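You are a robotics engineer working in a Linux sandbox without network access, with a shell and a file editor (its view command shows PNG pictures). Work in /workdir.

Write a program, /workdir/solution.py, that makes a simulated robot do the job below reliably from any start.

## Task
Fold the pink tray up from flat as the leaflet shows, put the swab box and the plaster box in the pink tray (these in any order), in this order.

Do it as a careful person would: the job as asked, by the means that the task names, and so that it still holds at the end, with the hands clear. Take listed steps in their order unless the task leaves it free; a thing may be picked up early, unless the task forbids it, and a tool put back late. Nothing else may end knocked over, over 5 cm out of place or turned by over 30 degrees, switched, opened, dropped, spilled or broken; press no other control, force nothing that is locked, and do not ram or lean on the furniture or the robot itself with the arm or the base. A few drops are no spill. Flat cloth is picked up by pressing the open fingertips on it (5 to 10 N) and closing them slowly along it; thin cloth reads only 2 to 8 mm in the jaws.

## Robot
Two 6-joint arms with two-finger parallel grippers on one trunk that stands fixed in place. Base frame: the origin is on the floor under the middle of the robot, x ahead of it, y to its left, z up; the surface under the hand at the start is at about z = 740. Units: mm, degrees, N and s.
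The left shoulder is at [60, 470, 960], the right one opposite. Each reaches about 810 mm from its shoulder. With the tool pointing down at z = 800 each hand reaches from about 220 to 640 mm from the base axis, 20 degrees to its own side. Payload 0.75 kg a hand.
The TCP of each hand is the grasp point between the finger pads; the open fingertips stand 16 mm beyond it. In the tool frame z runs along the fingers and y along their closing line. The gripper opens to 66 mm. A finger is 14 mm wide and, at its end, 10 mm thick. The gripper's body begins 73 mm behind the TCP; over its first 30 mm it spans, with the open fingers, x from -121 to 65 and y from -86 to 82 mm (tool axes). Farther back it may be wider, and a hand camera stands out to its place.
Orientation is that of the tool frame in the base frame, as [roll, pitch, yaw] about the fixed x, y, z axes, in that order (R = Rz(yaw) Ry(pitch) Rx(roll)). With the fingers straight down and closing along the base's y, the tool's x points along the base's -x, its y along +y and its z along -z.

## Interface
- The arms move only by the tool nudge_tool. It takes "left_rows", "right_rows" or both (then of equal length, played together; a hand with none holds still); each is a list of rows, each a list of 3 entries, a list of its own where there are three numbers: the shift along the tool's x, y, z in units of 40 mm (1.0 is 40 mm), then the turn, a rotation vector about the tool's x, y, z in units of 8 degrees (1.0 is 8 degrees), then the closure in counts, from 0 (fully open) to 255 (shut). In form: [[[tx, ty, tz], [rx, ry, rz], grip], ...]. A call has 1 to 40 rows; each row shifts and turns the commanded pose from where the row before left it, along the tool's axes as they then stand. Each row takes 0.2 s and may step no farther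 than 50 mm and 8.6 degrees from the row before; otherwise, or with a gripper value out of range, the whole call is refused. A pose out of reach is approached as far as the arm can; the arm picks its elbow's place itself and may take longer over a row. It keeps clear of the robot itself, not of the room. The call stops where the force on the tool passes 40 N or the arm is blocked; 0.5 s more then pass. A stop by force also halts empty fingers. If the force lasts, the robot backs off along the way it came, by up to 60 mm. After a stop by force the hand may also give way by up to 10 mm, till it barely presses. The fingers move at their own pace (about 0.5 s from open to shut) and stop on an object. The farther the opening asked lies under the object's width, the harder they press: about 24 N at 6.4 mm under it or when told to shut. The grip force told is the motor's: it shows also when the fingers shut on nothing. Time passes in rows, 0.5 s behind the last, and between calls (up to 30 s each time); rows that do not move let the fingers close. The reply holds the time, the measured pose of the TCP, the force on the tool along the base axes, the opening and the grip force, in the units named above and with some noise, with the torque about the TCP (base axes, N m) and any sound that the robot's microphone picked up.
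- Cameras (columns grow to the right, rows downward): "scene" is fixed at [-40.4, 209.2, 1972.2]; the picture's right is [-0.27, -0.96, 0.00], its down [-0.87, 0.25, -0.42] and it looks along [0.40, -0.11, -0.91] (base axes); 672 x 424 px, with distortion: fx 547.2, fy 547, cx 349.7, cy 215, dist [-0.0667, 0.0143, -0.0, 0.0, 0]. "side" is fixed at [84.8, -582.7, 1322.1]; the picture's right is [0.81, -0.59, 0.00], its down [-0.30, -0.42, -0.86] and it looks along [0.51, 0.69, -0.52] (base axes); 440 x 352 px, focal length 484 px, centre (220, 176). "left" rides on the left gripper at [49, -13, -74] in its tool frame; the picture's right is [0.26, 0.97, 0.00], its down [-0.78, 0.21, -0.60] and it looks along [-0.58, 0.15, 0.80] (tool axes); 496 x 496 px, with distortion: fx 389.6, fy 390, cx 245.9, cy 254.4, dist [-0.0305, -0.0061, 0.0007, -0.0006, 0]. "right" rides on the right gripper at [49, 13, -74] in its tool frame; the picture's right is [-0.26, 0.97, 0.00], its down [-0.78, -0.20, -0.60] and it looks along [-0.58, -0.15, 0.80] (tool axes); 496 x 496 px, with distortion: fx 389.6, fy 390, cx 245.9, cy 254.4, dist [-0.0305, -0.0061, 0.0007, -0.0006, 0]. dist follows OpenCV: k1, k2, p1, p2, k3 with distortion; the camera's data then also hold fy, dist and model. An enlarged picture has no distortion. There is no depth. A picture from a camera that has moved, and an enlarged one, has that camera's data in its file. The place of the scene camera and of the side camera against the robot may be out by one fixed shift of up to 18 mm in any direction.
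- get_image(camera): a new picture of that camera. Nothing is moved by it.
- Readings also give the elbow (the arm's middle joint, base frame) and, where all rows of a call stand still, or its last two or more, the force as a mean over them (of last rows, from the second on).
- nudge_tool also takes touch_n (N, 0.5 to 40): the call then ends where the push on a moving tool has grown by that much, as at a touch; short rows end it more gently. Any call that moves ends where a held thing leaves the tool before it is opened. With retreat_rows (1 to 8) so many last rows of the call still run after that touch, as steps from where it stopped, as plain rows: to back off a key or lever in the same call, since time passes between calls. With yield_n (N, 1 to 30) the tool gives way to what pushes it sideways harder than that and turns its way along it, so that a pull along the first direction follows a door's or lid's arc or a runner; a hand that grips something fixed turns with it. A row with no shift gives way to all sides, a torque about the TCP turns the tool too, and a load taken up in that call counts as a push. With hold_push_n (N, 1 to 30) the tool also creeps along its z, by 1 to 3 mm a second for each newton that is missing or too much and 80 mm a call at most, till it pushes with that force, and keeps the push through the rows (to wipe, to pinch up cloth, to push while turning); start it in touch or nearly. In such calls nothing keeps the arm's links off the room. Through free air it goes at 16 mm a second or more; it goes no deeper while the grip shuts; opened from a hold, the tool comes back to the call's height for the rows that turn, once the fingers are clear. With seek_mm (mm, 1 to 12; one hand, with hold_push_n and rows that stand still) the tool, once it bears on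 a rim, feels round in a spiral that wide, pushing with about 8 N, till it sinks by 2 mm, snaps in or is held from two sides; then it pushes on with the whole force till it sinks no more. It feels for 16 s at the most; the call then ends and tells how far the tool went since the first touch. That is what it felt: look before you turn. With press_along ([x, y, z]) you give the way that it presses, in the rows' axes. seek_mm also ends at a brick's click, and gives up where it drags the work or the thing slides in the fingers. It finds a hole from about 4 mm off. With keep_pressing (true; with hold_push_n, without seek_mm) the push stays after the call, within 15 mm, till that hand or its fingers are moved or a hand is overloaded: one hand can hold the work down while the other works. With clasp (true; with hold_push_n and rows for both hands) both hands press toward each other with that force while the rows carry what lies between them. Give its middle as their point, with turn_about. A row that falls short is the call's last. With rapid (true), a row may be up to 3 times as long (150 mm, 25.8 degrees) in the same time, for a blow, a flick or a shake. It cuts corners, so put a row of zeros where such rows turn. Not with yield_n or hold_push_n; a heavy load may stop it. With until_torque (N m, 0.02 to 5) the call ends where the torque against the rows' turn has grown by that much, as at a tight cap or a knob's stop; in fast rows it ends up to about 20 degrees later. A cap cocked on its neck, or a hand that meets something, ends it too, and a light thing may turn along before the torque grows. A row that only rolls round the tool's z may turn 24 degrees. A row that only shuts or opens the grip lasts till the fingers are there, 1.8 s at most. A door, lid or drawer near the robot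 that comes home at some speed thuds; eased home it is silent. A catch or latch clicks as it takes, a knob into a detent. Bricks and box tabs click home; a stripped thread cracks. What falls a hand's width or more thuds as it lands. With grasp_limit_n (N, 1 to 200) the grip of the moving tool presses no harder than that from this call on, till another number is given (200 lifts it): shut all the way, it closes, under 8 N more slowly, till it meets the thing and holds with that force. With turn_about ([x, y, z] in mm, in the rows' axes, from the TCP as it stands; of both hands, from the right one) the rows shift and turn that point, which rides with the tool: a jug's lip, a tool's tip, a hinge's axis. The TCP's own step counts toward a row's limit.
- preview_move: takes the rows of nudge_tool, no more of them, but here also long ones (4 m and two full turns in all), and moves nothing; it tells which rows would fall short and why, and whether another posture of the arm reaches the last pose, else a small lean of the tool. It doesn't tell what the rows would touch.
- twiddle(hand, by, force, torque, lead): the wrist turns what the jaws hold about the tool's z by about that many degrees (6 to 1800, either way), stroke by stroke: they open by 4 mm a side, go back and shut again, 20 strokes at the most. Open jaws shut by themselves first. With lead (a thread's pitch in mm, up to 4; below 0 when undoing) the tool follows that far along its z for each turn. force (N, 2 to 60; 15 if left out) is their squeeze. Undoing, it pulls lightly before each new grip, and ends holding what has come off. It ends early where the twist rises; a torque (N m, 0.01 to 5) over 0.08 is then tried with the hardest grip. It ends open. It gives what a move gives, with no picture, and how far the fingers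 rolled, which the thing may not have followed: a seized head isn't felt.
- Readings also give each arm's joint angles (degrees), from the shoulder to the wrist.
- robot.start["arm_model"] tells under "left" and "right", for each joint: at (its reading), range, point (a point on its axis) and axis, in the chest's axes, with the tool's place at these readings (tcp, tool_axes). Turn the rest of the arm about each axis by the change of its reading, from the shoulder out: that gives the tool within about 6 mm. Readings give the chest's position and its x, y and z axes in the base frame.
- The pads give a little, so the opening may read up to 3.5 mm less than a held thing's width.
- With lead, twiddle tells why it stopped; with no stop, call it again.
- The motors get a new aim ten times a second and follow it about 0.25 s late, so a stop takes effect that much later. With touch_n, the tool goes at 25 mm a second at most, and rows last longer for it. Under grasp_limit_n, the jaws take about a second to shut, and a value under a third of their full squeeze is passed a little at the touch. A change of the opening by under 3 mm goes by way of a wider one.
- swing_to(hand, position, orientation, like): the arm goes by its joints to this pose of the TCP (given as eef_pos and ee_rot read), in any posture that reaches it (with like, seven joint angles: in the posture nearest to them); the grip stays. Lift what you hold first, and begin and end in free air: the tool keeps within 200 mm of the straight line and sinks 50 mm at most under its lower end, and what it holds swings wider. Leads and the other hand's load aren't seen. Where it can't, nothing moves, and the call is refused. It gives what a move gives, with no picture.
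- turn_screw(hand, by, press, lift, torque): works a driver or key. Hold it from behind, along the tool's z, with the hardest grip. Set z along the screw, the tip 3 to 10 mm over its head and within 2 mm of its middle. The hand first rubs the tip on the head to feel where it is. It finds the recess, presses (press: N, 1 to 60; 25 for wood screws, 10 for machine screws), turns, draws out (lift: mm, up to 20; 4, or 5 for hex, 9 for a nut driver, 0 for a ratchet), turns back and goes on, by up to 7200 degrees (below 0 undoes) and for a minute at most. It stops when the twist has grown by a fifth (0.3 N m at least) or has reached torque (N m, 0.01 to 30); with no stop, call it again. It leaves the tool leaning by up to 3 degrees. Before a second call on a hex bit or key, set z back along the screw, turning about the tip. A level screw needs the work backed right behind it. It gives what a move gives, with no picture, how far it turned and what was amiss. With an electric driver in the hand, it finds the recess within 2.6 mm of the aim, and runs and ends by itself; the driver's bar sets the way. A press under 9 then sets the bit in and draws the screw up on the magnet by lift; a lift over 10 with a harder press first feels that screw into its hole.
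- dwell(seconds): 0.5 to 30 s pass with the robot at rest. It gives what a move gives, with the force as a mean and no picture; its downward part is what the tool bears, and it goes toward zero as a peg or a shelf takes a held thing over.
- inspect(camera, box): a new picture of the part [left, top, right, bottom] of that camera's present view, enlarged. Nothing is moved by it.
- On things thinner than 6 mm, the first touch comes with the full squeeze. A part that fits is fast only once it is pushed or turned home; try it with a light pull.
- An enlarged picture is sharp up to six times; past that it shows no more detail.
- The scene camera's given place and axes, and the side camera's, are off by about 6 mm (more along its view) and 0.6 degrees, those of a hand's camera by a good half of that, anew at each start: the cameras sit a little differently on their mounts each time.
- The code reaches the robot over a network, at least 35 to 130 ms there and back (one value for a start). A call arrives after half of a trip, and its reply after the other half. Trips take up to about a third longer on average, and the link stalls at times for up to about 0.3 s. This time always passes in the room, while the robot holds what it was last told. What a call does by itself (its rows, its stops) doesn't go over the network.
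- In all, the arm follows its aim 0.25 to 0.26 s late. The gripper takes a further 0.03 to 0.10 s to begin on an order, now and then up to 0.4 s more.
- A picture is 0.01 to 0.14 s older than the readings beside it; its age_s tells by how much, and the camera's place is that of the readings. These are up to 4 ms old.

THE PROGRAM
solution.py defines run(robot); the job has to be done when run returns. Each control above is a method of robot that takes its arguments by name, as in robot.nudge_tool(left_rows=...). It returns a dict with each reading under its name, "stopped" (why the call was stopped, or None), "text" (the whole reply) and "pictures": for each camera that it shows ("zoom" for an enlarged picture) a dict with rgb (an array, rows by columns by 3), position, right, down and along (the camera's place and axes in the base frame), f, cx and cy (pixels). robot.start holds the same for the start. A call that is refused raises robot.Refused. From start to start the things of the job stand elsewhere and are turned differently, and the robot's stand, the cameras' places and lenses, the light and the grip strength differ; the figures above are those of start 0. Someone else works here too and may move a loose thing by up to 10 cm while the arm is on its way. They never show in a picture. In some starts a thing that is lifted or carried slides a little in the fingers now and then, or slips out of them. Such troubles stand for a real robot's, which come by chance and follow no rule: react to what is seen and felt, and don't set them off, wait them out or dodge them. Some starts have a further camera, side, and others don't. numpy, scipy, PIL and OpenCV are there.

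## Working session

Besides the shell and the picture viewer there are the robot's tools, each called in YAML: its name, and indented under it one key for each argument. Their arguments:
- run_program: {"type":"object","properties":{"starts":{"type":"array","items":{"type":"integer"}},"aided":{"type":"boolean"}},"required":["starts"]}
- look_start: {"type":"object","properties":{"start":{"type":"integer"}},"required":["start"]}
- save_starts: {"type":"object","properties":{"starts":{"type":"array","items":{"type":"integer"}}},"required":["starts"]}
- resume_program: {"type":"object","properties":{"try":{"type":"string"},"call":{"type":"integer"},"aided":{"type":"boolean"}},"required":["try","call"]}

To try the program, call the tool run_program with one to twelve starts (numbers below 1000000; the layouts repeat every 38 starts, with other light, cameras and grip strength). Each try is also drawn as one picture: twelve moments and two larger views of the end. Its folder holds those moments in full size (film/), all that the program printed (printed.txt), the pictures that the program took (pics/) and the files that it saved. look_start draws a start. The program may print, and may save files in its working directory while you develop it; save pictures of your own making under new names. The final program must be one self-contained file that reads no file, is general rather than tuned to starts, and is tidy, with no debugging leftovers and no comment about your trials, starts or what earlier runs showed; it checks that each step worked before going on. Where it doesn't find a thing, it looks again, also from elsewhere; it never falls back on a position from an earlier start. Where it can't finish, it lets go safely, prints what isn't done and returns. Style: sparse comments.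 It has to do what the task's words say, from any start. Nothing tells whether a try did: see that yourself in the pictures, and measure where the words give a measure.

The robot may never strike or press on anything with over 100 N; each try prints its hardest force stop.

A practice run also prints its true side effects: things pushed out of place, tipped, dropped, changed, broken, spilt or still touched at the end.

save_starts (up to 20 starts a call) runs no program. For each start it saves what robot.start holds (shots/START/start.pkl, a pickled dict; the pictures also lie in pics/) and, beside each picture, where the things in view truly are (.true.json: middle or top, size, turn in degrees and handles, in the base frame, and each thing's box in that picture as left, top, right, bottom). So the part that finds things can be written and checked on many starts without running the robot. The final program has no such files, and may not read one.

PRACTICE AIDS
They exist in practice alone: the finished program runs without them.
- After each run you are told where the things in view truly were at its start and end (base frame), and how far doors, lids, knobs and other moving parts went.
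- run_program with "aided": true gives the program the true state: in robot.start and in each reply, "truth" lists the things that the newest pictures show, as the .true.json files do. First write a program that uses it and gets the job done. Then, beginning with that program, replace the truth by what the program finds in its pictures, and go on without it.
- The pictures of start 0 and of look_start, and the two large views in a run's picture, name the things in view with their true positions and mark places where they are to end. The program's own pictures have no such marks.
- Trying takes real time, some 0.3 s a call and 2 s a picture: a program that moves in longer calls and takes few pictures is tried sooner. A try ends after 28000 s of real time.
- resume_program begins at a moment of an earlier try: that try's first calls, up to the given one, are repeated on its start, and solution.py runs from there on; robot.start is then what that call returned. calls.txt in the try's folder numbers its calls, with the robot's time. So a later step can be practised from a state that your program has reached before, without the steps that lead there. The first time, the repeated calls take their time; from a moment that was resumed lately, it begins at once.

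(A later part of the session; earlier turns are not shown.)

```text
truly, at the start (base frame, mm): pink tray middle [417.0, -59.0, 741.0], turned -58.0 degrees; swab box middle [613.0, 89.0, 758.0], turned -171.0 degrees; pink tray inside top [420.0, -57.0, 742.0], turned -58.0 degrees; plaster box middle [599.0, -103.0, 759.0], turned 59.0 degrees; pink tray right front ear middle [406.0, -201.0, 741.0], turned to 0.0 degrees (shut 90.0, open 0.0); pink tray front wall middle [345.0, -103.0, 741.0], turned to -0.0 degrees (shut 90.0, open 0.0); pink tray right outer wall middle [477.0, -157.0, 741.0], turned to 0.0 degrees (shut 90.0, open 0.0); pink tray right wall top middle [490.0, -179.0, 741.0], turned to 0.0 degrees (shut 90.0, open 0.0); pink tray right inner wall middle [504.0, -200.0, 741.0], turned to 0.0 degrees (shut 90.0, open 0.0); pink tray right back ear middle [548.0, -114.0, 741.0], turned to -0.0 degrees (shut 90.0, open 0.0); pink tray back wall middle [489.0, -15.0, 741.0], turned to -0.0 degrees (shut 90.0, open 0.0); pink tray left front ear middle [286.0, -4.0, 741.0], turned to -0.0 degrees (shut 90.0, open 0.0); figure zero tile middle [337.0, 437.0, 776.0], turned -90.0 degrees; figure rail middle [442.0, 470.0, 759.0], turned -88.0 degrees; pink tray left outer wall middle [357.0, 38.0, 741.0], turned to 0.0 degrees (shut 90.0, open 0.0); pink tray left wall top middle [344.0, 60.0, 741.0], turned to 0.0 degrees (shut 90.0, open 0.0)
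truly, at the end (base frame, mm): pink tray middle [408.0, -41.0, 741.0], turned -87.0 degrees; swab box middle [411.0, -10.0, 760.0], turned -86.0 degrees; pink tray inside top [412.0, -41.0, 742.0], turned -87.0 degrees; plaster box middle [409.0, -82.0, 760.0], turned 94.0 degrees; figure zero tile middle [337.0, 437.0, 776.0], turned -90.0 degrees; figure seven tile middle [337.0, 369.0, 776.0], turned -90.0 degrees; figure two tile middle [337.0, 302.0, 776.0], turned -90.0 degrees; figure rail middle [442.0, 470.0, 759.0], turned -88.0 degrees; black travel pack middle [477.0, -470.0, 776.0], turned 94.0 degrees; sale burst middle [530.0, 275.0, 812.0], turned -90.0 degrees; yellow travel pack middle [472.0, -585.0, 776.0], turned -85.0 degrees; pink tray right front ear middle [377.0, -131.0, 764.0], turned to 89.5 degrees (shut 90.0, open 0.0); pink tray right wall top middle [412.0, -130.0, 788.0], turned to 88.8 degrees (shut 90.0, open 0.0); pink tray right outer wall middle [412.0, -132.0, 765.0], turned to 89.4 degrees (shut 90.0, open 0.0); pink tray right inner wall middle [412.0, -127.0, 765.0], turned to 90.8 degrees (shut 90.0, open 0.0); sign foot middle [557.0, 470.0, 754.0], turned -90.0 degrees
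truly, parts that move: pink tray right front ear turns from 90 (shut) to 0 (open) degrees: 0 at the start, -74.5 to 171.9 on the way, 89.5 at the end; pink tray front wall turns from 90 (shut) to 0 (open) degrees: -0 at the start, -0 to 163.1 on the way, 87.5 at the end; pink tray right outer wall turns from 90 (shut) to 0 (open) degrees: 0 at the start, 0 to 90.6 on the way, 89.4 at the end; pink tray right wall top turns from 90 (shut) to 0 (open) degrees: 0 at the start, -0.8 to 103.8 on the way, 88.8 at the end; pink tray right inner wall turns from 90 (shut) to 0 (open) degrees: 0 at the start, -1.6 to 107.8 on the way, 90.8 at the end; pink tray right back ear turns from 90 (shut) to 0 (open) degrees: -0 at the start, -73 to 171.2 on the way, 89.5 at the end; pink tray back wall turns from 90 (shut) to 0 (open) degrees: -0 at the start, -0.1 to 162.3 on the way, 88 at the end; pink tray left front ear turns from 90 (shut) to 0 (open) degrees: -0 at the start, -74.5 to 165.1 on the way, 89.5 at the end
The tray is folded and holds both boxes.

start 1057: the program ran to its end; ended at 942 s after 323 calls; force stops 0; side effects: none; picture: runs/071_start1057/film.png
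truly, at the start (base frame, mm): pink tray middle [437.0, 83.0, 741.0], turned -96.0 degrees; swab box middle [598.0, 88.0, 758.0], turned 51.0 degrees; pink tray inside top [441.0, 82.0, 742.0], turned -96.0 degrees; plaster box middle [597.0, -104.0, 758.0], turned 86.0 degrees; pink tray left front ear middle [367.0, 206.0, 741.0], turned to 0.0 degrees (shut 90.0, open 0.0); pink tray left outer wall middle [449.0, 196.0, 741.0], turned to 0.0 degrees (shut 90.0, open 0.0); pink tray left wall top middle [452.0, 222.0, 741.0], turned to 0.0 degrees (shut 90.0, open 0.0); pink tray left inner wall middle [455.0, 247.0, 741.0], turned to 0.0 degrees (shut 90.0, open 0.0); pink tray front wall middle [353.0, 92.0, 741.0], turned to 0.0 degrees (shut 90.0, open 0.0); pink tray left back ear middle [532.0, 188.0, 741.0], turned to 0.0 degrees (shut 90.0, open 0.0); pink tray back wall middle [521.0, 73.0, 741.0], turned to -0.0 degrees (shut 90.0, open 0.0); pink tray right front ear middle [342.0, -23.0, 741.0], turned to 0.0 degrees (shut 90.0, open 0.0); sale burst middle [529.0, 475.0, 812.0], turned -90.0 degrees; pink tray right outer wall middle [424.0, -31.0, 741.0], turned to 0.0 degrees (shut 90.0, open 0.0); pink tray right wall top middle [422.0, -57.0, 741.0], turned to 0.0 degrees (shut 90.0, open 0.0); figure two tile middle [336.0, 503.0, 776.0], turned -90.0 degrees
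truly, at the end (base frame, mm): pink tray middle [410.0, 89.0, 741.0], turned -94.0 degrees; swab box middle [418.0, 134.0, 760.0], turned 84.0 degrees; pink tray inside top [414.0, 89.0, 742.0], turned -94.0 degrees; plaster box middle [411.0, 59.0, 760.0], turned 87.0 degrees; black lane ticket middle [337.0, -427.0, 766.0], turned -90.0 degrees; yellow lane ticket middle [337.0, -352.0, 766.0], turned -90.0 degrees; figure two tile middle [336.0, 503.0, 776.0], turned -90.0 degrees; figure seven tile middle [336.0, 570.0, 776.0], turned -90.0 degrees; yellow travel pack middle [472.0, -385.0, 776.0], turned -85.0 degrees; sale burst middle [529.0, 475.0, 812.0], turned -90.0 degrees; black travel pack middle [477.0, -270.0, 776.0], turned 94.0 degrees; figure zero tile middle [336.0, 637.0, 776.0], turned -90.0 degrees; pink tray left front ear middle [380.0, 179.0, 764.0], turned to 89.5 degrees (shut 90.0, open 0.0); pink tray left wall top middle [416.0, 177.0, 788.0], turned to 87.9 degrees (shut 90.0, open 0.0); pink tray left outer wall middle [416.0, 180.0, 765.0], turned to 89.4 degrees (shut 90.0, open 0.0); pink tray left inner wall middle [415.0, 175.0, 765.0], turned to 91.9 degrees (shut 90.0, open 0.0)
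truly, parts that move: pink tray left front ear turns from 90 (shut) to 0 (open) degrees: 0 at the start, -74.8 to 169.1 on the way, 89.5 at the end; pink tray left outer wall turns from 90 (shut) to 0 (open) degrees: 0 at the start, -0.1 to 90.6 on the way, 89.4 at the end; pink tray left wall top turns from 90 (shut) to 0 (open) degrees: 0 at the start, 0 to 104 on the way, 87.9 at the end; pink tray left inner wall turns from 90 (shut) to 0 (open) degrees: 0 at the start, -1.6 to 107.4 on the way, 91.9 at the end; pink tray front wall turns from 90 (shut) to 0 (open) degrees: 0 at the start, 0 to 163.2 on the way, 87.7 at the end; pink tray left back ear turns from 90 (shut) to 0 (open) degrees: 0 at the start, -73 to 168.2 on the way, 89.5 at the end; pink tray back wall turns from 90 (shut) to 0 (open) degrees: -0 at the start, -0 to 162.4 on the way, 88 at the end; pink tray right front ear turns from 90 (shut) to 0 (open) degrees: 0 at the start, -74.8 to 162.3 on the way, 89.5 at the end
The tray is folded and holds both boxes.

start 1062: the program ran to its end; ended at 1025 s after 370 calls; force stops 1, the hardest at 40 N; side effects: none; picture: runs/071_start1062/film.png
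truly, at the start (base frame, mm): pink tray middle [333.0, 180.0, 741.0], turned -109.0 degrees; swab box middle [553.0, 210.0, 758.0], turned 123.0 degrees; pink tray inside top [337.0, 179.0, 742.0], turned -109.0 degrees; plaster box middle [549.0, -45.0, 758.0], turned 109.0 degrees; sale burst middle [480.0, 475.0, 812.0], turned -90.0 degrees; pink tray left inner wall middle [387.0, 337.0, 741.0], turned to 0.0 degrees (shut 90.0, open 0.0); pink tray left wall top middle [379.0, 313.0, 741.0], turned to 0.0 degrees (shut 90.0, open 0.0); pink tray left outer wall middle [371.0, 288.0, 741.0], turned to 0.0 degrees (shut 90.0, open 0.0); pink tray left front ear middle [292.0, 316.0, 741.0], turned to 0.0 degrees (shut 90.0, open 0.0); figure two tile middle [287.0, 502.0, 776.0], turned -90.0 degrees; pink tray left back ear middle [449.0, 262.0, 741.0], turned to 0.0 degrees (shut 90.0, open 0.0); pink tray right back ear middle [374.0, 44.0, 741.0], turned to 0.0 degrees (shut 90.0, open 0.0); pink tray right inner wall middle [279.0, 24.0, 741.0], turned to 0.0 degrees (shut 90.0, open 0.0); pink tray right wall top middle [287.0, 48.0, 741.0], turned to 0.0 degrees (shut 90.0, open 0.0); pink tray right outer wall middle [295.0, 72.0, 741.0], turned to 0.0 degrees (shut 90.0, open 0.0); figure seven tile middle [287.0, 569.0, 776.0], turned -90.0 degrees
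truly, at the end (base frame, mm): pink tray middle [401.0, 78.0, 741.0], turned -92.0 degrees; swab box middle [406.0, 116.0, 760.0], turned -92.0 degrees; pink tray inside top [405.0, 78.0, 742.0], turned -92.0 degrees; plaster box middle [400.0, 42.0, 760.0], turned 89.0 degrees; black lane ticket middle [287.0, -428.0, 766.0], turned -90.0 degrees; yellow lane ticket middle [287.0, -353.0, 766.0], turned -90.0 degrees; figure two tile middle [287.0, 502.0, 776.0], turned -90.0 degrees; yellow travel pack middle [422.0, -385.0, 776.0], turned -85.0 degrees; figure seven tile middle [287.0, 569.0, 776.0], turned -90.0 degrees; sale burst middle [480.0, 475.0, 812.0], turned -90.0 degrees; black travel pack middle [427.0, -270.0, 776.0], turned 94.0 degrees; figure zero tile middle [287.0, 637.0, 776.0], turned -90.0 degrees; pink tray left front ear middle [368.0, 168.0, 764.0], turned to 89.5 degrees (shut 90.0, open 0.0); pink tray left wall top middle [403.0, 167.0, 788.0], turned to 87.5 degrees (shut 90.0, open 0.0); blue travel pack middle [527.0, -385.0, 776.0], turned -94.0 degrees; pink tray left outer wall middle [403.0, 169.0, 765.0], turned to 89.4 degrees (shut 90.0, open 0.0)
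truly, parts that move: pink tray left inner wall turns from 90 (shut) to 0 (open) degrees: 0 at the start, -1.6 to 107.6 on the way, 92.1 at the end; pink tray left wall top turns from 90 (shut) to 0 (open) degrees: 0 at the start, 0 to 103.8 on the way, 87.5 at the end; pink tray left outer wall turns from 90 (shut) to 0 (open) degrees: 0 at the start, -0.1 to 90.6 on the way, 89.4 at the end; pink tray left front ear turns from 90 (shut) to 0 (open) degrees: 0 at the start, -75.6 to 172 on the way, 89.5 at the end; pink tray left back ear turns from 90 (shut) to 0 (open) degrees: 0 at the start, -72.4 to 172 on the way, 89.5 at the end; pink tray right back ear turns from 90 (shut) to 0 (open) degrees: 0 at the start, -72.4 to 168.2 on the way, 89.5 at the end; pink tray right inner wall turns from 90 (shut) to 0 (open) degrees: 0 at the start, -1.4 to 107.2 on the way, 92 at the end; pink tray right wall top turns from 90 (shut) to 0 (open) degrees: 0 at the start, 0 to 103.7 on the way, 88 at the end
The tray is folded and holds both boxes.
```

```bash
cd /workdir && cp solution.py state/final_071.py; ls runs/071_start1032 runs/071_start1032/film; ls runs/071_start1032/pics | wc -l
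```

```text
runs/071_start1032:
calls.txt
film
film.png
pics
printed.txt
solution.py

runs/071_start1032/film:
00_0s.png
01_48s.png
02_141s.png
03_239s.png
04_340s.png
05_466s.png
06_648s.png
07_743s.png
08_827s.png
09_949s.png
10_1157s.png
11_1244s.png
296
```

View /workdir/runs/071_start1032/film.png

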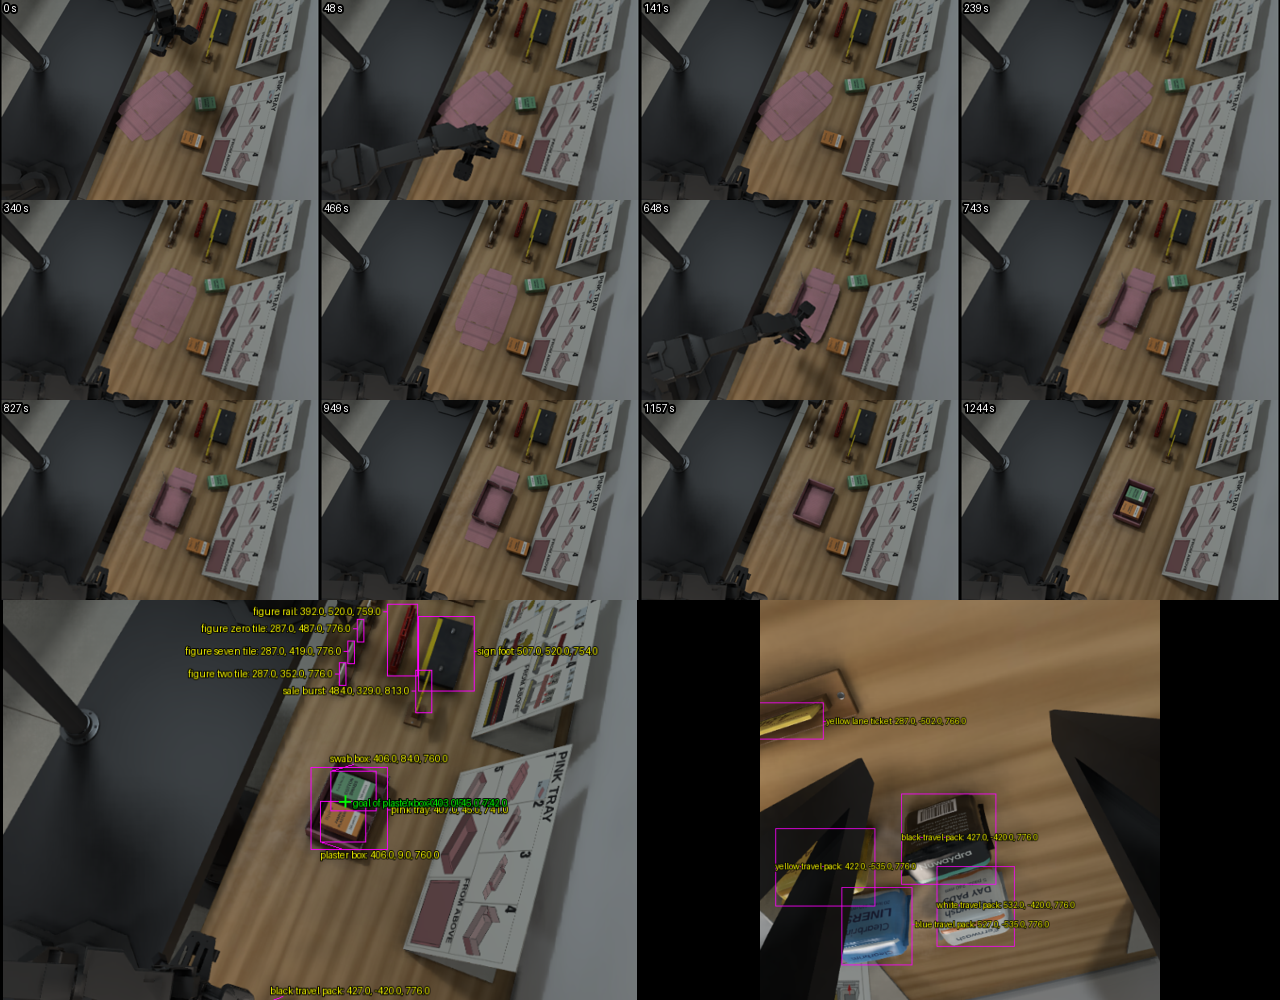

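```bash
cd /workdir && cat src/c_work.py
```

```text
# ---------------------------------------------------------------- strokes

BENCH_X, GRIP_DEPTH, CARRY = 382, 17, 72
FOOT = np.array([HALF_LENGTH, 0, CARD / 2])

# Place and stance of a finger that pins the blank while a box is slid off it.
ASIDE = 70, -35, -90, 15, -8

# A flap as it rolls over: outer wall, top, inner wall; the finger's reach along it, its lean and the jaws' slack.
ROLL = np.array([(33, 50, 11, 32, -2, 60), (58, 50, 10, 32, 6, 60), (80, 50, 10, 32, 10, 60),
                 (88, 58, 10, 32, 2, 60), (89, 80, 11, 32, 1, 30), (89, 97, 16, 32, 1, 12),
                 (89, 103, 30, 33, 1, 4), (90, 102, 45, 40, 0, 1), (89, 100, 56, 49, 1, 0)], float)


def slope(angle):
    return np.array([cos(angle), 0, sin(angle)])


def inward(tray, heading):
    """The tool's axis toward the tray's middle while a hand works on a flap."""
    return np.sign(-tray.axes[:, 0] @ tray.tool(heading)[:, 1]) * Y


class Hands:
    def __init__(self, body, eyes):
        self.body, self.eyes, self.move = body, eyes, body.move
        self.unseen = np.zeros(6)

    def other(self, arm):
        return self.body.on(-arm.side)

    def let_go(self):
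        for _ in range(4):
            try:
                for arm in self.body.arms:
                    arm.forget()
                for arm in sorted(self.body.arms, key=lambda arm: bool(arm.pin)):
                    if (arm.opening > 0 or arm.width > 2.5) and arm.point()[2] < TABLE + 90:
                        arm.line(opening=66)
                        arm.wait(3)
                    arm.rise(90, 8)
                    self.move()
                return self.eyes.park()
            except Trouble as trouble:
                print(f'Backing off: {trouble}')
        raise Trouble('the hands do not come free')

    def press(self, arms, force, height):
        for _ in range(6):
            for arm in arms:
                at = corner(arm.pose(arm.aim)[1])
                arm.line(np.r_[arm.point(at, arm.aim)[:2], arm.point(at)[2] - .5], at=at, push=-force * Z, rows=4, step=3)
            self.move()
            if min(arm.point()[2] for arm in arms) < TABLE + height - 20:
                break
            if all(arm.force[2] > .6 * force and abs(arm.point()[2] - arm.point(q=arm.aim)[2]) < 2 for arm in arms):
                return
        raise Trouble('the fingers do not feel what they should press on')

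    def slide(self, arms, start, goal, force):
        """Moves what the fingertips press on from one pose to another."""
        at = {arm: corner(arm.pose(arm.aim)[1]) for arm in arms}
        spot = {arm: Frame(start).local(arm.point(at[arm])) for arm in arms}
        load, lag = dict.fromkeys(arms, force), dict.fromkeys(arms, 0 * Z)
        steps = int(max(np.linalg.norm(Frame(goal)(*p) - Frame(start)(*p)) for p in spot.values()) / 6) + 1
        last, jolts = Frame(start), 0
        for k in np.r_[.2, .5, 1:steps + 1, steps, steps]:
            frame = Frame(start[:3] + (goal[:3] - start[:3]) * k / steps)
            for arm in arms:
                way, behind = ((f(*spot[arm]) - arm.point(at[arm])) * [1, 1, 0] for f in (frame, last))
                lag[arm] = np.clip(lag[arm] + .4 * behind, -5, 5)
                load[arm] += np.clip(.5 * (1.2 * force - arm.force[2]), -5, 3)
                push = -load[arm] * Z + min(k + .5, 1.5) * .35 * force * way / (np.linalg.norm(way) + 1)
                arm.line(frame(*spot[arm]) + lag[arm], at=at[arm], push=push, rows=2)
            if not self.move('force' if jolts < 2 else None):
                jolts, load, lag = jolts + 1, dict.fromkeys(arms, force), dict.fromkeys(arms, 0 * Z)
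            last = frame

    def drag(self, goal):
        tray, arms = self.eyes.tray, self.body.arms
        span = 52 if tray[3:].max() > 45 else 95
        for arm in arms:
            frame, tool = Frame(tray, arm.side), Frame(LEVEL, arm.side).tool(-90, 20, -8)
            arm.swing(frame(span, 0, 85), tool, corner(tool), 0)
            arm.line(frame(span, 0, 8), at=corner(tool), step=10)
        self.move()
        self.press(arms, 10, CARD)
        first = [arm.q for arm in arms]
        self.slide(arms, tray, goal, 7.5)
        for arm, q in zip(arms, first):
            self.eyes.touches[arm] += [q, arm.q]
        tray[:3] = goal

    def hold(self, arm, u, v, force, *stance):
        """Pins the tray's floor; gives the tray's frame as the other arm will meet it."""
        tray = Frame(self.eyes.tray, arm.side)
        tool = tray.tool(*stance)
        at = corner(tool)
        arm.swing(tray(u, v, 85), tool, at, 0)
        arm.line(tray(u, v, 12), at=at, step=12)
        arm.line(tray(u, v, CARD), at=at, step=3)
        arm.wait(1)
        arm.line(push=-force * Z, rows=5)
        self.move()
        if arm.point(at)[2] > TABLE + 12:
            raise Trouble('the holding finger does not reach the floor')
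        arm.pin = arm.aim, arm.push
        return Frame(tray.pose + 2.7 * unit((tray.origin - arm.shoulder) * [1, 1, 0]), -arm.side)

    def lift_edge(self, arm, edge, tool, at, start, end, preload, aside=0, brace=4, eased=False):
        """Presses the shut fingers against a cut edge and carries it up; edge(angle) is its point and direction."""
        point, way = edge(start)
        out, height = unit(way * [1, 1, 0]), point[2] - TABLE
        below = min(height + 1.5, 16) * Z
        arm.swing(np.r_[point[:2], TABLE + 80] + 9 * out, tool(start), at, 0)
        self.move()
        arm.line(point - below + 9 * out + 11 * Z, at=at, step=12)
        arm.line(point - below + 6.5 * out, at=at, step=3)
        arm.wait(1)
        self.move()
        if height < 12:
            below = (point - arm.point(at)) * Z
        arm.line(point - below, at=at, step=2, push=aside - preload * way)
        arm.wait(1)
        self.other(arm).line(push=self.other(arm).push + brace * out - .7 * aside, rows=3)
        self.move()
        if eased:
            below = below - out * np.clip((arm.point(at) - point) @ out, -2, 6)
        for a in np.r_[start + np.arange(1, 14, 1.4), np.arange(start + 15, end, 3), end]:
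            point, way = edge(a)
            force = preload * (1 - eased * min(a, 12) / 36)
            arm.line(point - below, tool(a), at, push=(aside - force * way) * np.clip((80 - a) / 45, 0, 1))
        arm.wait(1)
        self.move()

    @staticmethod
    def wall_edge(tray, end, u):
        def edge(a, radius=WALL):
            way = np.array([0, end * cos(a), sin(a)])
            return tray.world([u, end * HALF_WIDTH, CARD / 2] + radius * way), tray.axes @ way
        return edge

    def lift_wall(self, arm, end, preload):
        holder = self.other(arm)
        tray = self.hold(holder, 16, 3, 19, -105, 35, -10) if end > 0 else self.hold(holder, 8, 15, 19, -60, 41, 15)
        edge = self.wall_edge(tray, end, 16 if end > 0 else 12)

        def tool(a):
            return tray.tool(-180, np.interp(a, [30, 80], [20 if end > 0 else 12, 24]), -3 * end)

        at = corner(tool(0), -edge(0)[1] - Z)
        self.lift_edge(arm, edge, tool, at, self.eyes.tray[WALLS[end]], 72, preload, -2 * tray.axes[:, 0], 8 + 1.5 * end)
        for a, radius in (62, 54), (48, 58), (35, 62):
            arm.line(edge(a, radius)[0], at=at, push=0 * Z, step=9)
        arm.rise(75)
        self.move()

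    def fold_wall(self, arm, end):
        """Bends a raised wall far past upright and holds it there just long enough to spring back to upright."""
        tray, start = self.hold(self.other(arm), 38, -35 * end, 13, -180, 24), self.eyes.tray[WALLS[end]]
        over, rest = (178, 10) if end > 0 else (168, 7)
        edge, tool = self.wall_edge(tray, end, 32), tray.tool(-180, 16, -3 * end)
        at = corner(tool, -edge(0)[1] - Z)
        self.lift_edge(arm, edge, lambda a: tool, at, start, max(start + 18, 90), 2 * (start < 50))
        for a in np.linspace(95, over, 11):
            arm.line(edge(a, 33)[0] + .8 * edge(a - 90)[1], tray.tool(-174, 16, end * (a - 110) / 6), at,
                     push=np.clip((a - 100) / 6, 0, 9) * edge(a + 90)[1])
        arm.wait(rest if start < 72 else 1)
        self.move()
        for a in np.linspace(over, 75, 7):
            arm.line(edge(a, 33 + (over - a) / 4)[0], at=at, push=np.clip((a - 130) / 6, 0, 9) * edge(a + 90)[1])
        arm.rise(75)
        self.move()

    def fold_ear(self, arm, end, over):
        tray, start = self.hold(self.other(arm), 48, -38 * end, 16, -180, 26), self.eyes.tray[EARS[end, arm.side]]
        start -= np.interp(start, [-45, 0], [45, 27])

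        def stance(a, height):
            way, radius = np.array([-sin(a), -end * cos(a), 0]), np.interp(a, [-90, -40, 0], [23, 27, 42])
            tool = tray.tool(-90, 4 + 16 * sin(max(a, -15)), np.clip(15 * end * cos(a), -11, 6 if end > 0 else 15))
            point = [EAR_HINGE + radius * cos(a), end * (HALF_WIDTH - radius * sin(a)), height] - .8 * way
            return tray.world(point), tool, corner(tool, .035 * tray.axes @ way)

        arm.swing(*stance(start, 85), opening=0)
        arm.line(*stance(start, 60), step=9)
        arm.line(*stance(start, 14), step=6)
        self.move()
        for a in np.linspace(start, over, int((over - start) / 7) + 2):
            arm.line(*stance(a, np.interp(a, [0, 40, 90, 165], [14, 17, 17, 8])), step=5)
            if len(arm.plan) > 13:
                self.move()
        arm.wait(1)
        self.move()
        for a in np.linspace(over, 60, 9):
            arm.line(*stance(a, 9))
        arm.rise(75)
        self.move()

    def straighten(self, arm):
        tray = self.hold(self.other(arm), 45, 0, 18, -180, 22)
        for end in 1, -1:
            tool = tray.tool(-90, 18, 4 * end)
            at = corner(tool, -end * tray.axes[:, 1]) * [1, 0, 1]
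            clear = end * (HALF_WIDTH + WALL * cos(self.eyes.tray[WALLS[end]]) + 18)
            arm.swing(tray(45, clear, 75), tool, at, 0)
            arm.line(tray(45, clear, 34), at=at, step=7)
            arm.line(tray(45, 56 * end, 34), at=at, step=4)
            arm.wait(1)
            self.move()
            arm.line(tray(45, 83 * end, 34), at=at, step=7)
            arm.rise(75)
            self.move()

    def lift_flap(self, arm, preload):
        tray, rest = self.hold(self.other(arm), -5, 0, 15, -180, 24), self.eyes.tray[FLAPS[arm.side]].cumsum()

        def edge(a):
            bent = rest + [np.interp(a, [0, 30, 75], [0, 17, 27]), np.interp(a, [0, 30, 75], [0, 24, 66]), a]
            return tray(92.3 + PANELS @ cos(bent), 0, CARD / 2 + PANELS @ sin(bent)), tray.axes @ slope(bent[2])

        out, tool = tray.axes[:, 0], tray.tool(90, -4)
        at = corner(tool, -out) * [0, 1, 1]
        # Too hard a push would crease the wrong hinge first.
        self.lift_edge(arm, edge, lambda a: tool, at, 0, 75 - rest[2], preload, eased=True)
        arm.line(edge(58 - rest[2])[0] + 14 * out, at=at, push=0 * Z, step=5)
        arm.rise(85)
        self.move()

    @staticmethod
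    def reach(arm, tray, point, heading, lean, opening, thickness=8.5, **pace):
        """Places the tip of the finger that is nearer the tray's middle."""
        at = TIP + inward(tray, heading) * (opening / 2 + thickness)
        arm.line(tray.world(point), tray.tool(heading, lean), at, opening, **pace)

    def roll_along(self, arm, tray, heading, path):
        for before, after in zip(path, path[1:]):
            for outer, top, inner, along, lean, slack in np.linspace(before, after, 5)[1:]:
                way, apex = outer + top + inner, FOOT + PANELS[0] * slope(outer)
                heel = 8.5 * (way > 180 - lean)
                point = apex + PANELS[1] * slope(outer + top) + (along - heel) * slope(way) + .8 * slope(way - 90)
                opening = np.clip((apex - point) @ slope(-lean) + .8 + slack, 6, 66)
                self.reach(arm, tray, point, heading, lean, opening, 8.5 - heel)
            self.move('left the tool', firm=True)

    def roll_flap(self, arm):
        """A fingertip rolls a lifted flap over the ears and down into the tray."""
        tray, path = self.hold(self.other(arm), 44, 0, 15, -180, 24), ROLL.copy()
        far, high = flap_edge(self.eyes.tray[FLAPS[arm.side]])
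        low = max(high - 12, 8)
        arm.swing(tray(HALF_LENGTH + far + 14, 0, 85), tray.tool(72, 12), TIP + 8.5 * inward(tray, 72), 0)
        self.move()
        self.reach(arm, tray, [HALF_LENGTH + far + 14, 0, low], 72, 12, 0, step=7)
        self.reach(arm, tray, [HALF_LENGTH + far - 4, 0, low], 72, 12, 0, step=4)
        self.move()
        radius, first = np.hypot(far, high), np.degrees(np.arctan2(high, far))
        for k in np.linspace(0, 1, 12)[1:]:
            lean, edge = 12 - 14 * k, (radius + k * (min(radius, 83) - radius)) * slope(first + 4 + k * (58 - first))
            self.reach(arm, tray, HALF_LENGTH * X + edge - (12 - k) * slope(90 - lean), 72 + 18 * k, lean,
                       66 * np.clip(1.5 * k - .5, 0, 1))
        self.move()
        self.roll_along(arm, tray, 90, path[:2])

        # The finger sticks where it has met the card; the rest of the path has to suit that place.
        seen = self.eyes.flap_in_hand(arm, (55, 56, 11))
        outer = seen[FLAPS[arm.side][0]]
        if outer < 38:
            raise Trouble('the flap does not rise with the finger')
        finger = Frame(seen, arm.side).local(arm.point(TIP + inward(tray, 90) * (arm.width / 2 + 8.5)))
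        along = np.linalg.norm((finger - FOOT - PANELS[0] * slope(outer) - PANELS[1] * slope(outer + 56))[::2])
        path[2:-1, 3] += np.clip(along - 31, -10, 4)
        self.roll_along(arm, tray, 90, path[1:])
        self.pinch_flap(arm, tray, 90)

    def close_flap(self, arm):
        """Straddles a flap that has sprung half open again and closes it between both fingers."""
        tray, start = self.hold(self.other(arm), 50, 0, 15, -180, 26), self.eyes.tray[FLAPS[arm.side][0]]
        pad, tool = -inward(tray, -90) / 2, tray.tool(-90, 8)
        arc = [np.maximum(FOOT + 48 * slope(a) - 11 * Z, 3 * Z) for a in np.linspace(start, 88, 12)]
        arm.swing(tray(arc[0][0] + 8, 0, 100), tool, TIP + 66 * pad, 66)
        arm.line(tray.world(arc[0] + 8 * X), at=TIP + 66 * pad, step=7)
        self.move()
        for point in arc:
            arm.line(tray.world(point), at=TIP + 66 * pad, step=4)
        self.move()
        arm.line(tray.world(arc[-1] + 4 * Z), tray.tool(-90, 42), TIP + 66 * pad)
        arm.line(tray.world(arc[-1] + 4 * Z), at=TIP + 36 * pad, opening=36, rows=5)
        self.reach(arm, tray, FOOT + [-27, 0, 47], -90, 15, 29, 0)
        self.move()
        self.roll_along(arm, tray, -90, ROLL[-4:] * [1, 1, 1, 1, 1, 0])
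        self.pinch_flap(arm, tray, -90)

    def pinch_flap(self, arm, tray, heading):
        """Pinches a rolled flap's two walls together and strokes them down till the tabs click."""
        clicks, spot = self.body.clicks, tray(EAR_HINGE, 0, 12)
        for lean in range(0, 25, 2):
            tool = tray.tool(heading, 0, -lean)
            if arm.reaches(arm.solve(spot, tool, give=0), 2.5):
< truncated lines 299-373 >
...m.wait(1)
        self.move()
        if arm.point()[2] > point[2] + short:
            raise Trouble('something is in the way below the hand')

    def pack(self, name, arm, *grasp):
        box = self.eyes.boxes[name]
        point, tool = self.grasp_poses(box, *grasp)[0]
        take, put = self.grasp_poses(self.hover(arm, name, point + GRIP_DEPTH * Z, tool), *grasp)
        for height in 32, 14:
            arm.line(take[0] + (GRIP_DEPTH + height) * Z, take[1], step=6)
            arm.wait(1)
            self.move()
        self.lower(arm, *take, 8)
        arm.line(opening=24)
        arm.wait(4)
        self.move()
        if arm.width < 31:
            raise Trouble(f'the fingers missed the {name}')
        try:
            arm.line(take[0] + CARRY * Z, step=9)
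            self.move()
            arm.swing(put[0] + CARRY * Z, put[1])
            arm.wait(1)
            self.move()
            self.lower(arm, *put)
        except Trouble:
            arm.forget()
            if arm.width > 31:
                arm.rise(take[0][2] - TABLE + CARRY, 8)
                arm.swing(take[0] + CARRY * Z, take[1])
                self.lower(arm, *take)
            raise
        arm.line(opening=arm.width + 8)
        arm.wait(3)
        arm.rise(max(80, box[5] + 25), 7)
        self.move()


# ---------------------------------------------------------------- the job

# Room on the table (least u, most u, most v) for the blank, its flaps and the finger that lifts the back wall.
WORK_ROOM = np.array([(-152, 152, 117), (-228, 228, 68), (-5, 58, 157)])
EASY = 52
SHIFTS = np.array(sorted(itertools.product(range(-200, 201, 10), repeat=2), key=np.linalg.norm)[3:])


class Job:
    def __init__(self, robot):
        self.body = Body(robot)
        self.eyes = Eyes(self.body)
        self.hands = Hands(self.body, self.eyes)
        self.unfolded, self.outside, self.failures = ['folding the tray'], list(BOXES), []

    def attempt(self, stroke, *arguments):
        """Gives the trouble that ended a stroke early, if any."""
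        try:
            stroke(*arguments)
        except Trouble as trouble:
            print(f'{stroke.__name__}: {trouble}')
            self.hands.let_go()
            return trouble

    def distrust(self, arm, tool):
        """A way of handling a box costs more each time that it has failed."""
        return 12 * sum(arm is other and np.abs(tool - tried).max() < .3 for other, tried in self.failures)

    def look_round(self):
        self.eyes.follow_tray()
        self.eyes.survey()

    def choose_bench(self):
        """The place for the folding: within both arms' reach and clear of the things on either side."""
        offset = np.mean([arm.errors[12:14] for arm in self.body.arms], 0)
        band = MAP[np.abs(MAP[:, 0, 0] - offset[0] - BENCH_X - 30) < 110]
        crowd = np.minimum(self.eyes.crowd(band + 50 * Z).sum(0), 6)

        def cost(y):
            return crowd @ np.exp((200 - np.abs(band[0, :, 1] - offset[1] - y)) / 35) + (y / 40) ** 2

        y = min(np.r_[-85:-19:5, 20:91:5], key=cost)
        self.bench, self.lifter = np.r_[offset + [BENCH_X, y], -90], self.body.on(-y)

    def room(self, box, tray):
        u, v = Frame(tray, self.lifter.side).local(footprint(box)).T[:2, :, None]
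        least, most, depth = WORK_ROOM[:3 if self.eyes.tray[WALLS[1]] < 19 else 2].T
        return np.max([least - u, u - most, np.abs(v) - depth], 0).min()

    def taken(self, points, name):
        """Which points lie in the other box or in the tray's walls."""
        other = next(box for key, box in self.eyes.boxes.items() if key != name)
        hit = (np.abs(Frame(other).local(points)[:, :2]) < other[3:5] / 2).all(1)
        if self.eyes.tray[3:].max() < 45:
            return hit
        reach = np.abs(Frame(self.eyes.tray).local(points)[:, :2])
        return hit | ((reach < [HALF_LENGTH + 4, HALF_WIDTH + 6]).all(1) & (reach > [INSIDE - 1, HALF_WIDTH - 3]).any(1))

    def slides(self, name, good):
        """Free places that are good and that a box can slide to, nearest first."""
        box = self.eyes.boxes[name]

        def blocked(box):
            points = footprint(box, 4)
            return (self.taken(points, name) | self.eyes.cluttered(points)).sum()

        for shift in SHIFTS:
            goal = box + np.r_[shift, np.zeros(4)]
            path = np.linspace(box, goal, int(np.linalg.norm(shift) / 15) + 2)
            if not blocked(goal) and max(map(blocked, path)) <= blocked(box) and good(goal):
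                yield goal

    def crowds_holder(self, arm, point, tool):
        holder = self.hands.other(arm)
        tray = Frame(self.eyes.tray, holder.side)
        held = holder.outline(tray(*ASIDE[:2], 0), tray.tool(*ASIDE[2:]))
        return np.linalg.norm(held - arm.outline(point, tool)[:, None], axis=2).min() < 75

    def shift_box(self, name, good):
        box, ways = self.eyes.boxes[name], []
        on_blank = self.eyes.tray[3:].max() < 45 and self.room(box, self.eyes.tray) < -4
        for goal in itertools.islice(self.slides(name, good), 6):
            tops = [Frame(place)(0, 0, box[5]) for place in (box, goal)]
            for arm, bearing, heading in itertools.product(self.body.arms, range(-90, 91, 45), range(-120, 121, 30)):
                way = arm.shoulder - tops[0]
                frame = Frame([0, 0, np.degrees(np.arctan2(way[1], way[0])) + bearing])
                for lean in range(6, 47, 5):
                    tool = frame.tool(heading - bearing, lean)
                    if all(arm.reaches(arm.solve(top, tool, give=0), 5) for top in tops):
                        cost = lean + (abs(heading) + abs(bearing)) / 20 + np.linalg.norm(goal - box) / 4
                        cost += sum(self.eyes.risk(top, tool) for top in tops) + self.distrust(arm, tool)
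                        if not (on_blank and any(self.crowds_holder(arm, top, tool) for top in tops)):
                            ways.append((cost, arm, tool, goal))
                        break
        if ways:
            _, arm, tool, goal = min(ways, key=lambda way: way[0])
            if self.attempt(self.hands.slide_box, name, arm, tool, goal, on_blank):
                self.failures.append((arm, tool))
            self.look_round()
        return bool(ways)

    def clear_room(self, tray, margin=0):
        for _ in range(8):
            in_way = [name for name, box in self.eyes.boxes.items() if self.room(box, tray) < margin]
            if not any(self.shift_box(name, lambda box: self.room(box, tray) > margin + wish)
                       for wish in (10, 4) for name in in_way):
                return

    def bring_to_bench(self):
        for _ in range(8):
            self.clear_room(self.bench, 4)
            miss = self.eyes.tray[:3] - self.bench
            if -5 < miss[0] < 8 and abs(miss[1]) < 15 and abs(miss[2]) < 4 and self.eyes.touches[self.lifter]:
                return
            self.attempt(self.hands.drag, self.bench)
            self.look_round()
        raise Trouble('the blank does not stay where it can be folded')

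    def stroke(self, stroke, *arguments, scans=(), peek=None):
        """Clears the room for a stroke on the tray, makes it and sees what came of it."""
        if (np.abs(self.eyes.tray[:3] - self.bench) > [38, 35, 10]).any() or self.eyes.tray[0] < self.bench[0] - 9:
            self.bring_to_bench()
        self.clear_room(self.eyes.tray.copy(), -3 if self.eyes.tray[WALLS[1]] < 45 else -12)
        trouble, slant = self.attempt(stroke, *arguments), None
        if peek:
            arm, spot, heading = peek
            tray = Frame(self.eyes.tray, arm.side)
            self.eyes.aside(self.hands.other(arm))
            slant = self.eyes.peek(arm, tray(*spot), tray.tool(heading))
        self.eyes.follow_tray(scans, slant)
        if trouble or self.eyes.boxes_moved():
            self.eyes.survey()
        if isinstance(trouble, OutOfReach):
            self.bring_to_bench()

    def raise_wall(self, end):
        hinge, ears = WALLS[end], [EARS[end, side] for side in SIGNS]
        scans = [(hinge, np.arange(0, 101, 5))]
        peek = self.hands.other(self.lifter), (90, 60 * end, 0), -15
        preloads = itertools.cycle((4, 6, 3, 8, 5, 1) if end > 0 else (12, 10, 13, 8, 11, 6))
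        for _ in range(10):
            if self.eyes.tray[hinge] < 19:
                self.stroke(self.hands.lift_wall, self.lifter, end, next(preloads), scans=scans, peek=peek)
                continue
            self.stroke(self.hands.fold_wall, self.lifter, end, peek=peek,
                        scans=scans + [(ears, [(a, a) for a in range(-48, 1, 4)])])
            if self.eyes.tray[hinge] > 82:
                return
        raise Trouble('a long wall does not stay up')

    def tuck_ear(self, side, end):
        hinge, over = EARS[end, side], 170
        for _ in range(5):
            angle = self.eyes.tray[hinge]
            if angle > 78:
                return
            over = min(over + (90 - angle) * (angle > 50), 184)
            self.stroke(self.hands.fold_ear, self.body.on(side), end, over, scans=[(hinge, np.arange(-40, 131, 6))])
        raise Trouble('an ear does not stay in')

    def close_side(self, side):
        """Tells whether the tabs were heard to click home."""
        arm, hinges, clicks = self.body.on(side), FLAPS[side], self.body.clicks
        ears = [EARS[end, side] for end in SIGNS]
        look = dict(scans=[(hinges, FLAP_STATES)], peek=(arm, (140, 0, 0), 90))
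        preloads = itertools.cycle((9, 7, 11, 10, 12, 8))
        pinch, seat = self.hands.pinch_again, self.hands.seat_tabs
        mends = [(pinch,), (seat, 86, 0, 14), (pinch,), (seat, 84, 30, 18), (seat, 84, -30, 18), (pinch,)]
        for _ in range(14):
            angles, clicked = self.eyes.tray[hinges], self.body.clicks >= clicks + 2
            closed = angles[0] > 76
            if closed and (clicked or not mends):
                self.eyes.tray[hinges + ears] = *FLAP_STATES[-1], 90, 90
                self.eyes.locked += hinges + ears
                return clicked
            if closed:
                mend, *place = mends.pop(0)
                self.stroke(mend, arm, *place, scans=look['scans'])
            elif angles.sum() > 112:
                self.stroke(self.hands.close_flap, arm, **look)
            elif flap_edge(angles)[1] < 14:
                self.stroke(self.hands.lift_flap, arm, next(preloads), **look)
            else:
                self.stroke(self.hands.roll_flap, arm, **look)
        raise Trouble('a side does not close')

    def fold(self):
        self.eyes.park()
        self.eyes.find_tray()
        self.eyes.gauge()
        for arm in self.body.arms:
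            any(self.eyes.calibrate(arm, False) for _ in range(2))
        self.eyes.survey()
        self.choose_bench()
        for arm in self.body.arms:
            for _ in range(3):
                self.bring_to_bench()
                if self.eyes.calibrate(arm, True):
                    break
            else:
                raise Trouble(f'the {arm.name} camera does not make out the blank')
        self.bench[0] = BENCH_X + np.mean([arm.errors[12] for arm in self.body.arms])
        self.bring_to_bench()
        for end in SIGNS:
            self.raise_wall(end)
        for side, end in itertools.product((1, -1), repeat=2):
            self.tuck_ear(side, end)
        for _ in range(3):
            self.stroke(self.hands.straighten, self.lifter)
            if min(self.eyes.tray[list(WALLS.values())]) > 78:
                break
        self.unfolded = [f'latching the {arm.name} side' for arm in (self.lifter, self.hands.other(self.lifter))
                         if not self.close_side(arm.side)]

    def stowed(self, name):
        box = self.eyes.boxes[name]
        return box[5] < PERCHED and self.eyes.within(footprint(box), 8).all()

    def slots(self, name):
        """Where along the tray a box and the fingers round it have room."""
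        other = next(key for key in BOXES if key != name)
        if not self.stowed(other):
            return [-38, 38]
        u = Frame(self.eyes.tray).local(footprint(self.eyes.boxes[other]))[:, 0]
        gaps = (-INSIDE, u.min()), (u.max(), INSIDE)
        return [(low + high) / 2 for low, high in gaps if high - low > self.eyes.boxes[name][3] + 24]

    def grasps(self, name, box):
        """Ways to take a box and set it into the tray, each with its cost."""
        fingers = Frame(box).world(np.array(list(itertools.product((-47, -40, -33, 33, 40, 47), (-11, 11), [0]))))
        if box[5] < PERCHED and self.taken(fingers, name).any():
            return
        for arm, way, slot in itertools.product(self.body.arms, SIGNS, self.slots(name)):
            for lean in range(0, 36, 5):
                poses = self.hands.grasp_poses(box, way, lean, slot)
                joints = [arm.solve(*pose, give=7) for pose in poses]
                if all(arm.reaches(q, 2) for q in joints):
                    tilts = [np.linalg.norm(turn_of(arm.pose(q)[1].T @ tool)) for q, (_, tool) in zip(joints, poses)]
                    cost = lean + 3 * sum(tilts) + self.eyes.risk(*poses[0]) + 12 * (slot * arm.side < 0)
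                    yield cost + self.distrust(arm, poses[0][1]), arm, way, lean, slot

    def pack(self):
        self.look_round()
        for _ in range(12):
            self.eyes.find_perched()
            outside = self.outside = [name for name in BOXES if not self.stowed(name)]
            if not outside:
                return
            names = [name for name in outside if self.eyes.boxes[name][5] == PERCHED] or outside
            if not self.slots(names[0]):
                names = [name for name in BOXES if name not in outside]
            ways = [(cost, name, *way) for name in names for cost, *way in self.grasps(name, self.eyes.boxes[name])]
            best = min(ways, key=lambda way: way[0], default=[np.inf])
            if best[0] > EASY and any(self.shift_box(name, lambda box: any(
                    way[0] < EASY - 8 for way in self.grasps(name, box))) for name in names):
                continue
            if not ways:
                break
            _, name, arm, *grasp = best
            if self.attempt(self.hands.pack, name, arm, *grasp):
                self.failures.append((arm, self.hands.grasp_poses(self.eyes.boxes[name], *grasp)[0][1]))
            self.look_round()
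        raise Trouble('a box cannot be brought into the tray')


def run(robot):
    job = Job(robot)
    try:
        job.fold()
        job.pack()
    except Trouble as trouble:
        print(f'Stopped because {trouble}.')
        try:
            job.hands.let_go()
        except Trouble as trouble:
            print(f'At the end {trouble}.')
    to_do = job.unfolded + [f'packing the {name}' for name in job.outside]
    print(f'Not done: {", ".join(to_do)}.' if to_do else 'The tray is folded and holds both boxes.')
```

```bash
cd /workdir && head -c 1500 runs/071_start1032/calls.txt; echo; cut -c1-200 runs/071_start1032/calls.txt | sed -n 20,130p
```

```text
1 3.5 s nudge_tool
2 3.6 s get_image
3 4.2 s inspect
4 4.7 s inspect
5 7.9 s nudge_tool
6 8.0 s get_image
7 11.3 s nudge_tool
8 11.4 s get_image
9 15.0 s nudge_tool
10 15.1 s get_image
11 20.0 s nudge_tool
12 20.1 s inspect
13 25.4 s nudge_tool
14 25.5 s get_image
15 28.9 s nudge_tool
16 29.0 s get_image
17 32.8 s nudge_tool
18 32.9 s get_image
19 38.0 s nudge_tool
20 38.3 s inspect
21 40.5 s get_image
22 41.3 s inspect
23 42.5 s inspect
24 47.7 s nudge_tool
25 47.9 s get_image
26 50.3 s nudge_tool
27 50.4 s get_image
28 55.2 s nudge_tool
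29 68.2 s nudge_tool
30 74.9 s nudge_tool
31 75.0 s get_image
32 77.5 s nudge_tool
33 78.9 s nudge_tool
34 80.3 s nudge_tool
35 81.3 s nudge_tool
36 82.3 s nudge_tool
37 83.3 s nudge_tool
38 84.4 s nudge_tool
39 85.4 s nudge_tool
40 86.4 s nudge_tool
41 87.4 s nudge_tool
42 88.4 s nudge_tool
43 89.5 s nudge_tool
44 90.5 s nudge_tool
45 91.5 s nudge_tool
46 92.5 s nudge_tool
47 93.5 s nudge_tool
48 94.5 s nudge_tool
49 95.5 s nudge_tool
50 96.5 s nudge_tool
51 97.6 s nudge_tool
52 98.6 s nudge_tool
53 99.6 s nudge_tool
54 100.6 s nudge_tool
55 101.6 s nudge_tool
56 108.2 s nudge_tool
57 108.3 s inspect
58 108.8 s get_image
59 109.6 s inspect
60 110.5 s inspect
61 125.8 s nudge_tool
62 125.8 s get_image
63 128.4 s nudge_tool
64 129.8 s nudge_tool
65 131.6 s nudge_tool
66 134.0 s nudge_tool
67 140.0 s nudge_tool
68 140.1 s inspect
69 140.7 s get_image
70 141.4 s inspect
71 142.2 s inspect
72 157.3 s nudge_tool
73 157.4 s get_image
74 160.1 s nu
20 38.3 s inspect
21 40.5 s get_image
22 41.3 s inspect
23 42.5 s inspect
24 47.7 s nudge_tool
25 47.9 s get_image
26 50.3 s nudge_tool
27 50.4 s get_image
28 55.2 s nudge_tool
29 68.2 s nudge_tool
30 74.9 s nudge_tool
31 75.0 s get_image
32 77.5 s nudge_tool
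33 78.9 s nudge_tool
34 80.3 s nudge_tool
35 81.3 s nudge_tool
36 82.3 s nudge_tool
37 83.3 s nudge_tool
38 84.4 s nudge_tool
39 85.4 s nudge_tool
40 86.4 s nudge_tool
41 87.4 s nudge_tool
42 88.4 s nudge_tool
43 89.5 s nudge_tool
44 90.5 s nudge_tool
45 91.5 s nudge_tool
46 92.5 s nudge_tool
47 93.5 s nudge_tool
48 94.5 s nudge_tool
49 95.5 s nudge_tool
50 96.5 s nudge_tool
51 97.6 s nudge_tool
52 98.6 s nudge_tool
53 99.6 s nudge_tool
54 100.6 s nudge_tool
55 101.6 s nudge_tool
56 108.2 s nudge_tool
57 108.3 s inspect
58 108.8 s get_image
59 109.6 s inspect
60 110.5 s inspect
61 125.8 s nudge_tool
62 125.8 s get_image
63 128.4 s nudge_tool
64 129.8 s nudge_tool
65 131.6 s nudge_tool
66 134.0 s nudge_tool
67 140.0 s nudge_tool
68 140.1 s inspect
69 140.7 s get_image
70 141.4 s inspect
71 142.2 s inspect
72 157.3 s nudge_tool
73 157.4 s get_image
74 160.1 s nudge_tool
75 161.5 s nudge_tool
76 163.2 s nudge_tool
77 165.7 s nudge_tool
78 172.0 s nudge_tool
79 172.1 s inspect
80 172.5 s get_image
81 173.1 s inspect
82 174.3 s inspect
83 190.4 s nudge_tool
84 190.5 s get_image
85 193.0 s nudge_tool
86 194.4 s nudge_tool
87 196.0 s nudge_tool
88 197.5 s nudge_tool
89 199.9 s nudge_tool
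90 205.9 s nudge_tool
91 206.0 s inspect
92 206.6 s get_image
93 207.6 s inspect
94 208.8 s inspect
95 222.8 s nudge_tool
96 222.9 s get_image
97 225.4 s nudge_tool
98 226.9 s nudge_tool
99 228.6 s nudge_tool
100 230.2 s nudge_tool
101 232.9 s nudge_tool
102 239.4 s nudge_tool
103 239.4 s inspect
104 240.2 s get_image
105 241.2 s inspect
106 242.3 s inspect
107 258.6 s nudge_tool
108 258.6 s get_image
109 264.5 s nudge_tool
110 264.6 s inspect
111 265.2 s get_image
112 265.9 s inspect
113 267.0 s inspect
114 278.2 s nudge_tool
115 278.3 s get_image
116 280.8 s nudge_tool
117 282.2 s nudge_tool
118 283.3 s nudge_tool
119 284.3 s nudge_tool
120 285.3 s nudge_tool
121 286.3 s nudge_tool
122 287.4 s nudge_tool
123 288.4 s nudge_tool
124 289.4 s nudge_tool
125 290.4 s nudge_tool
126 291.4 s nudge_tool
127 292.4 s nudge_tool
128 293.4 s nudge_tool
129 301.1 s nudge_tool
130 301.2 s inspect
```

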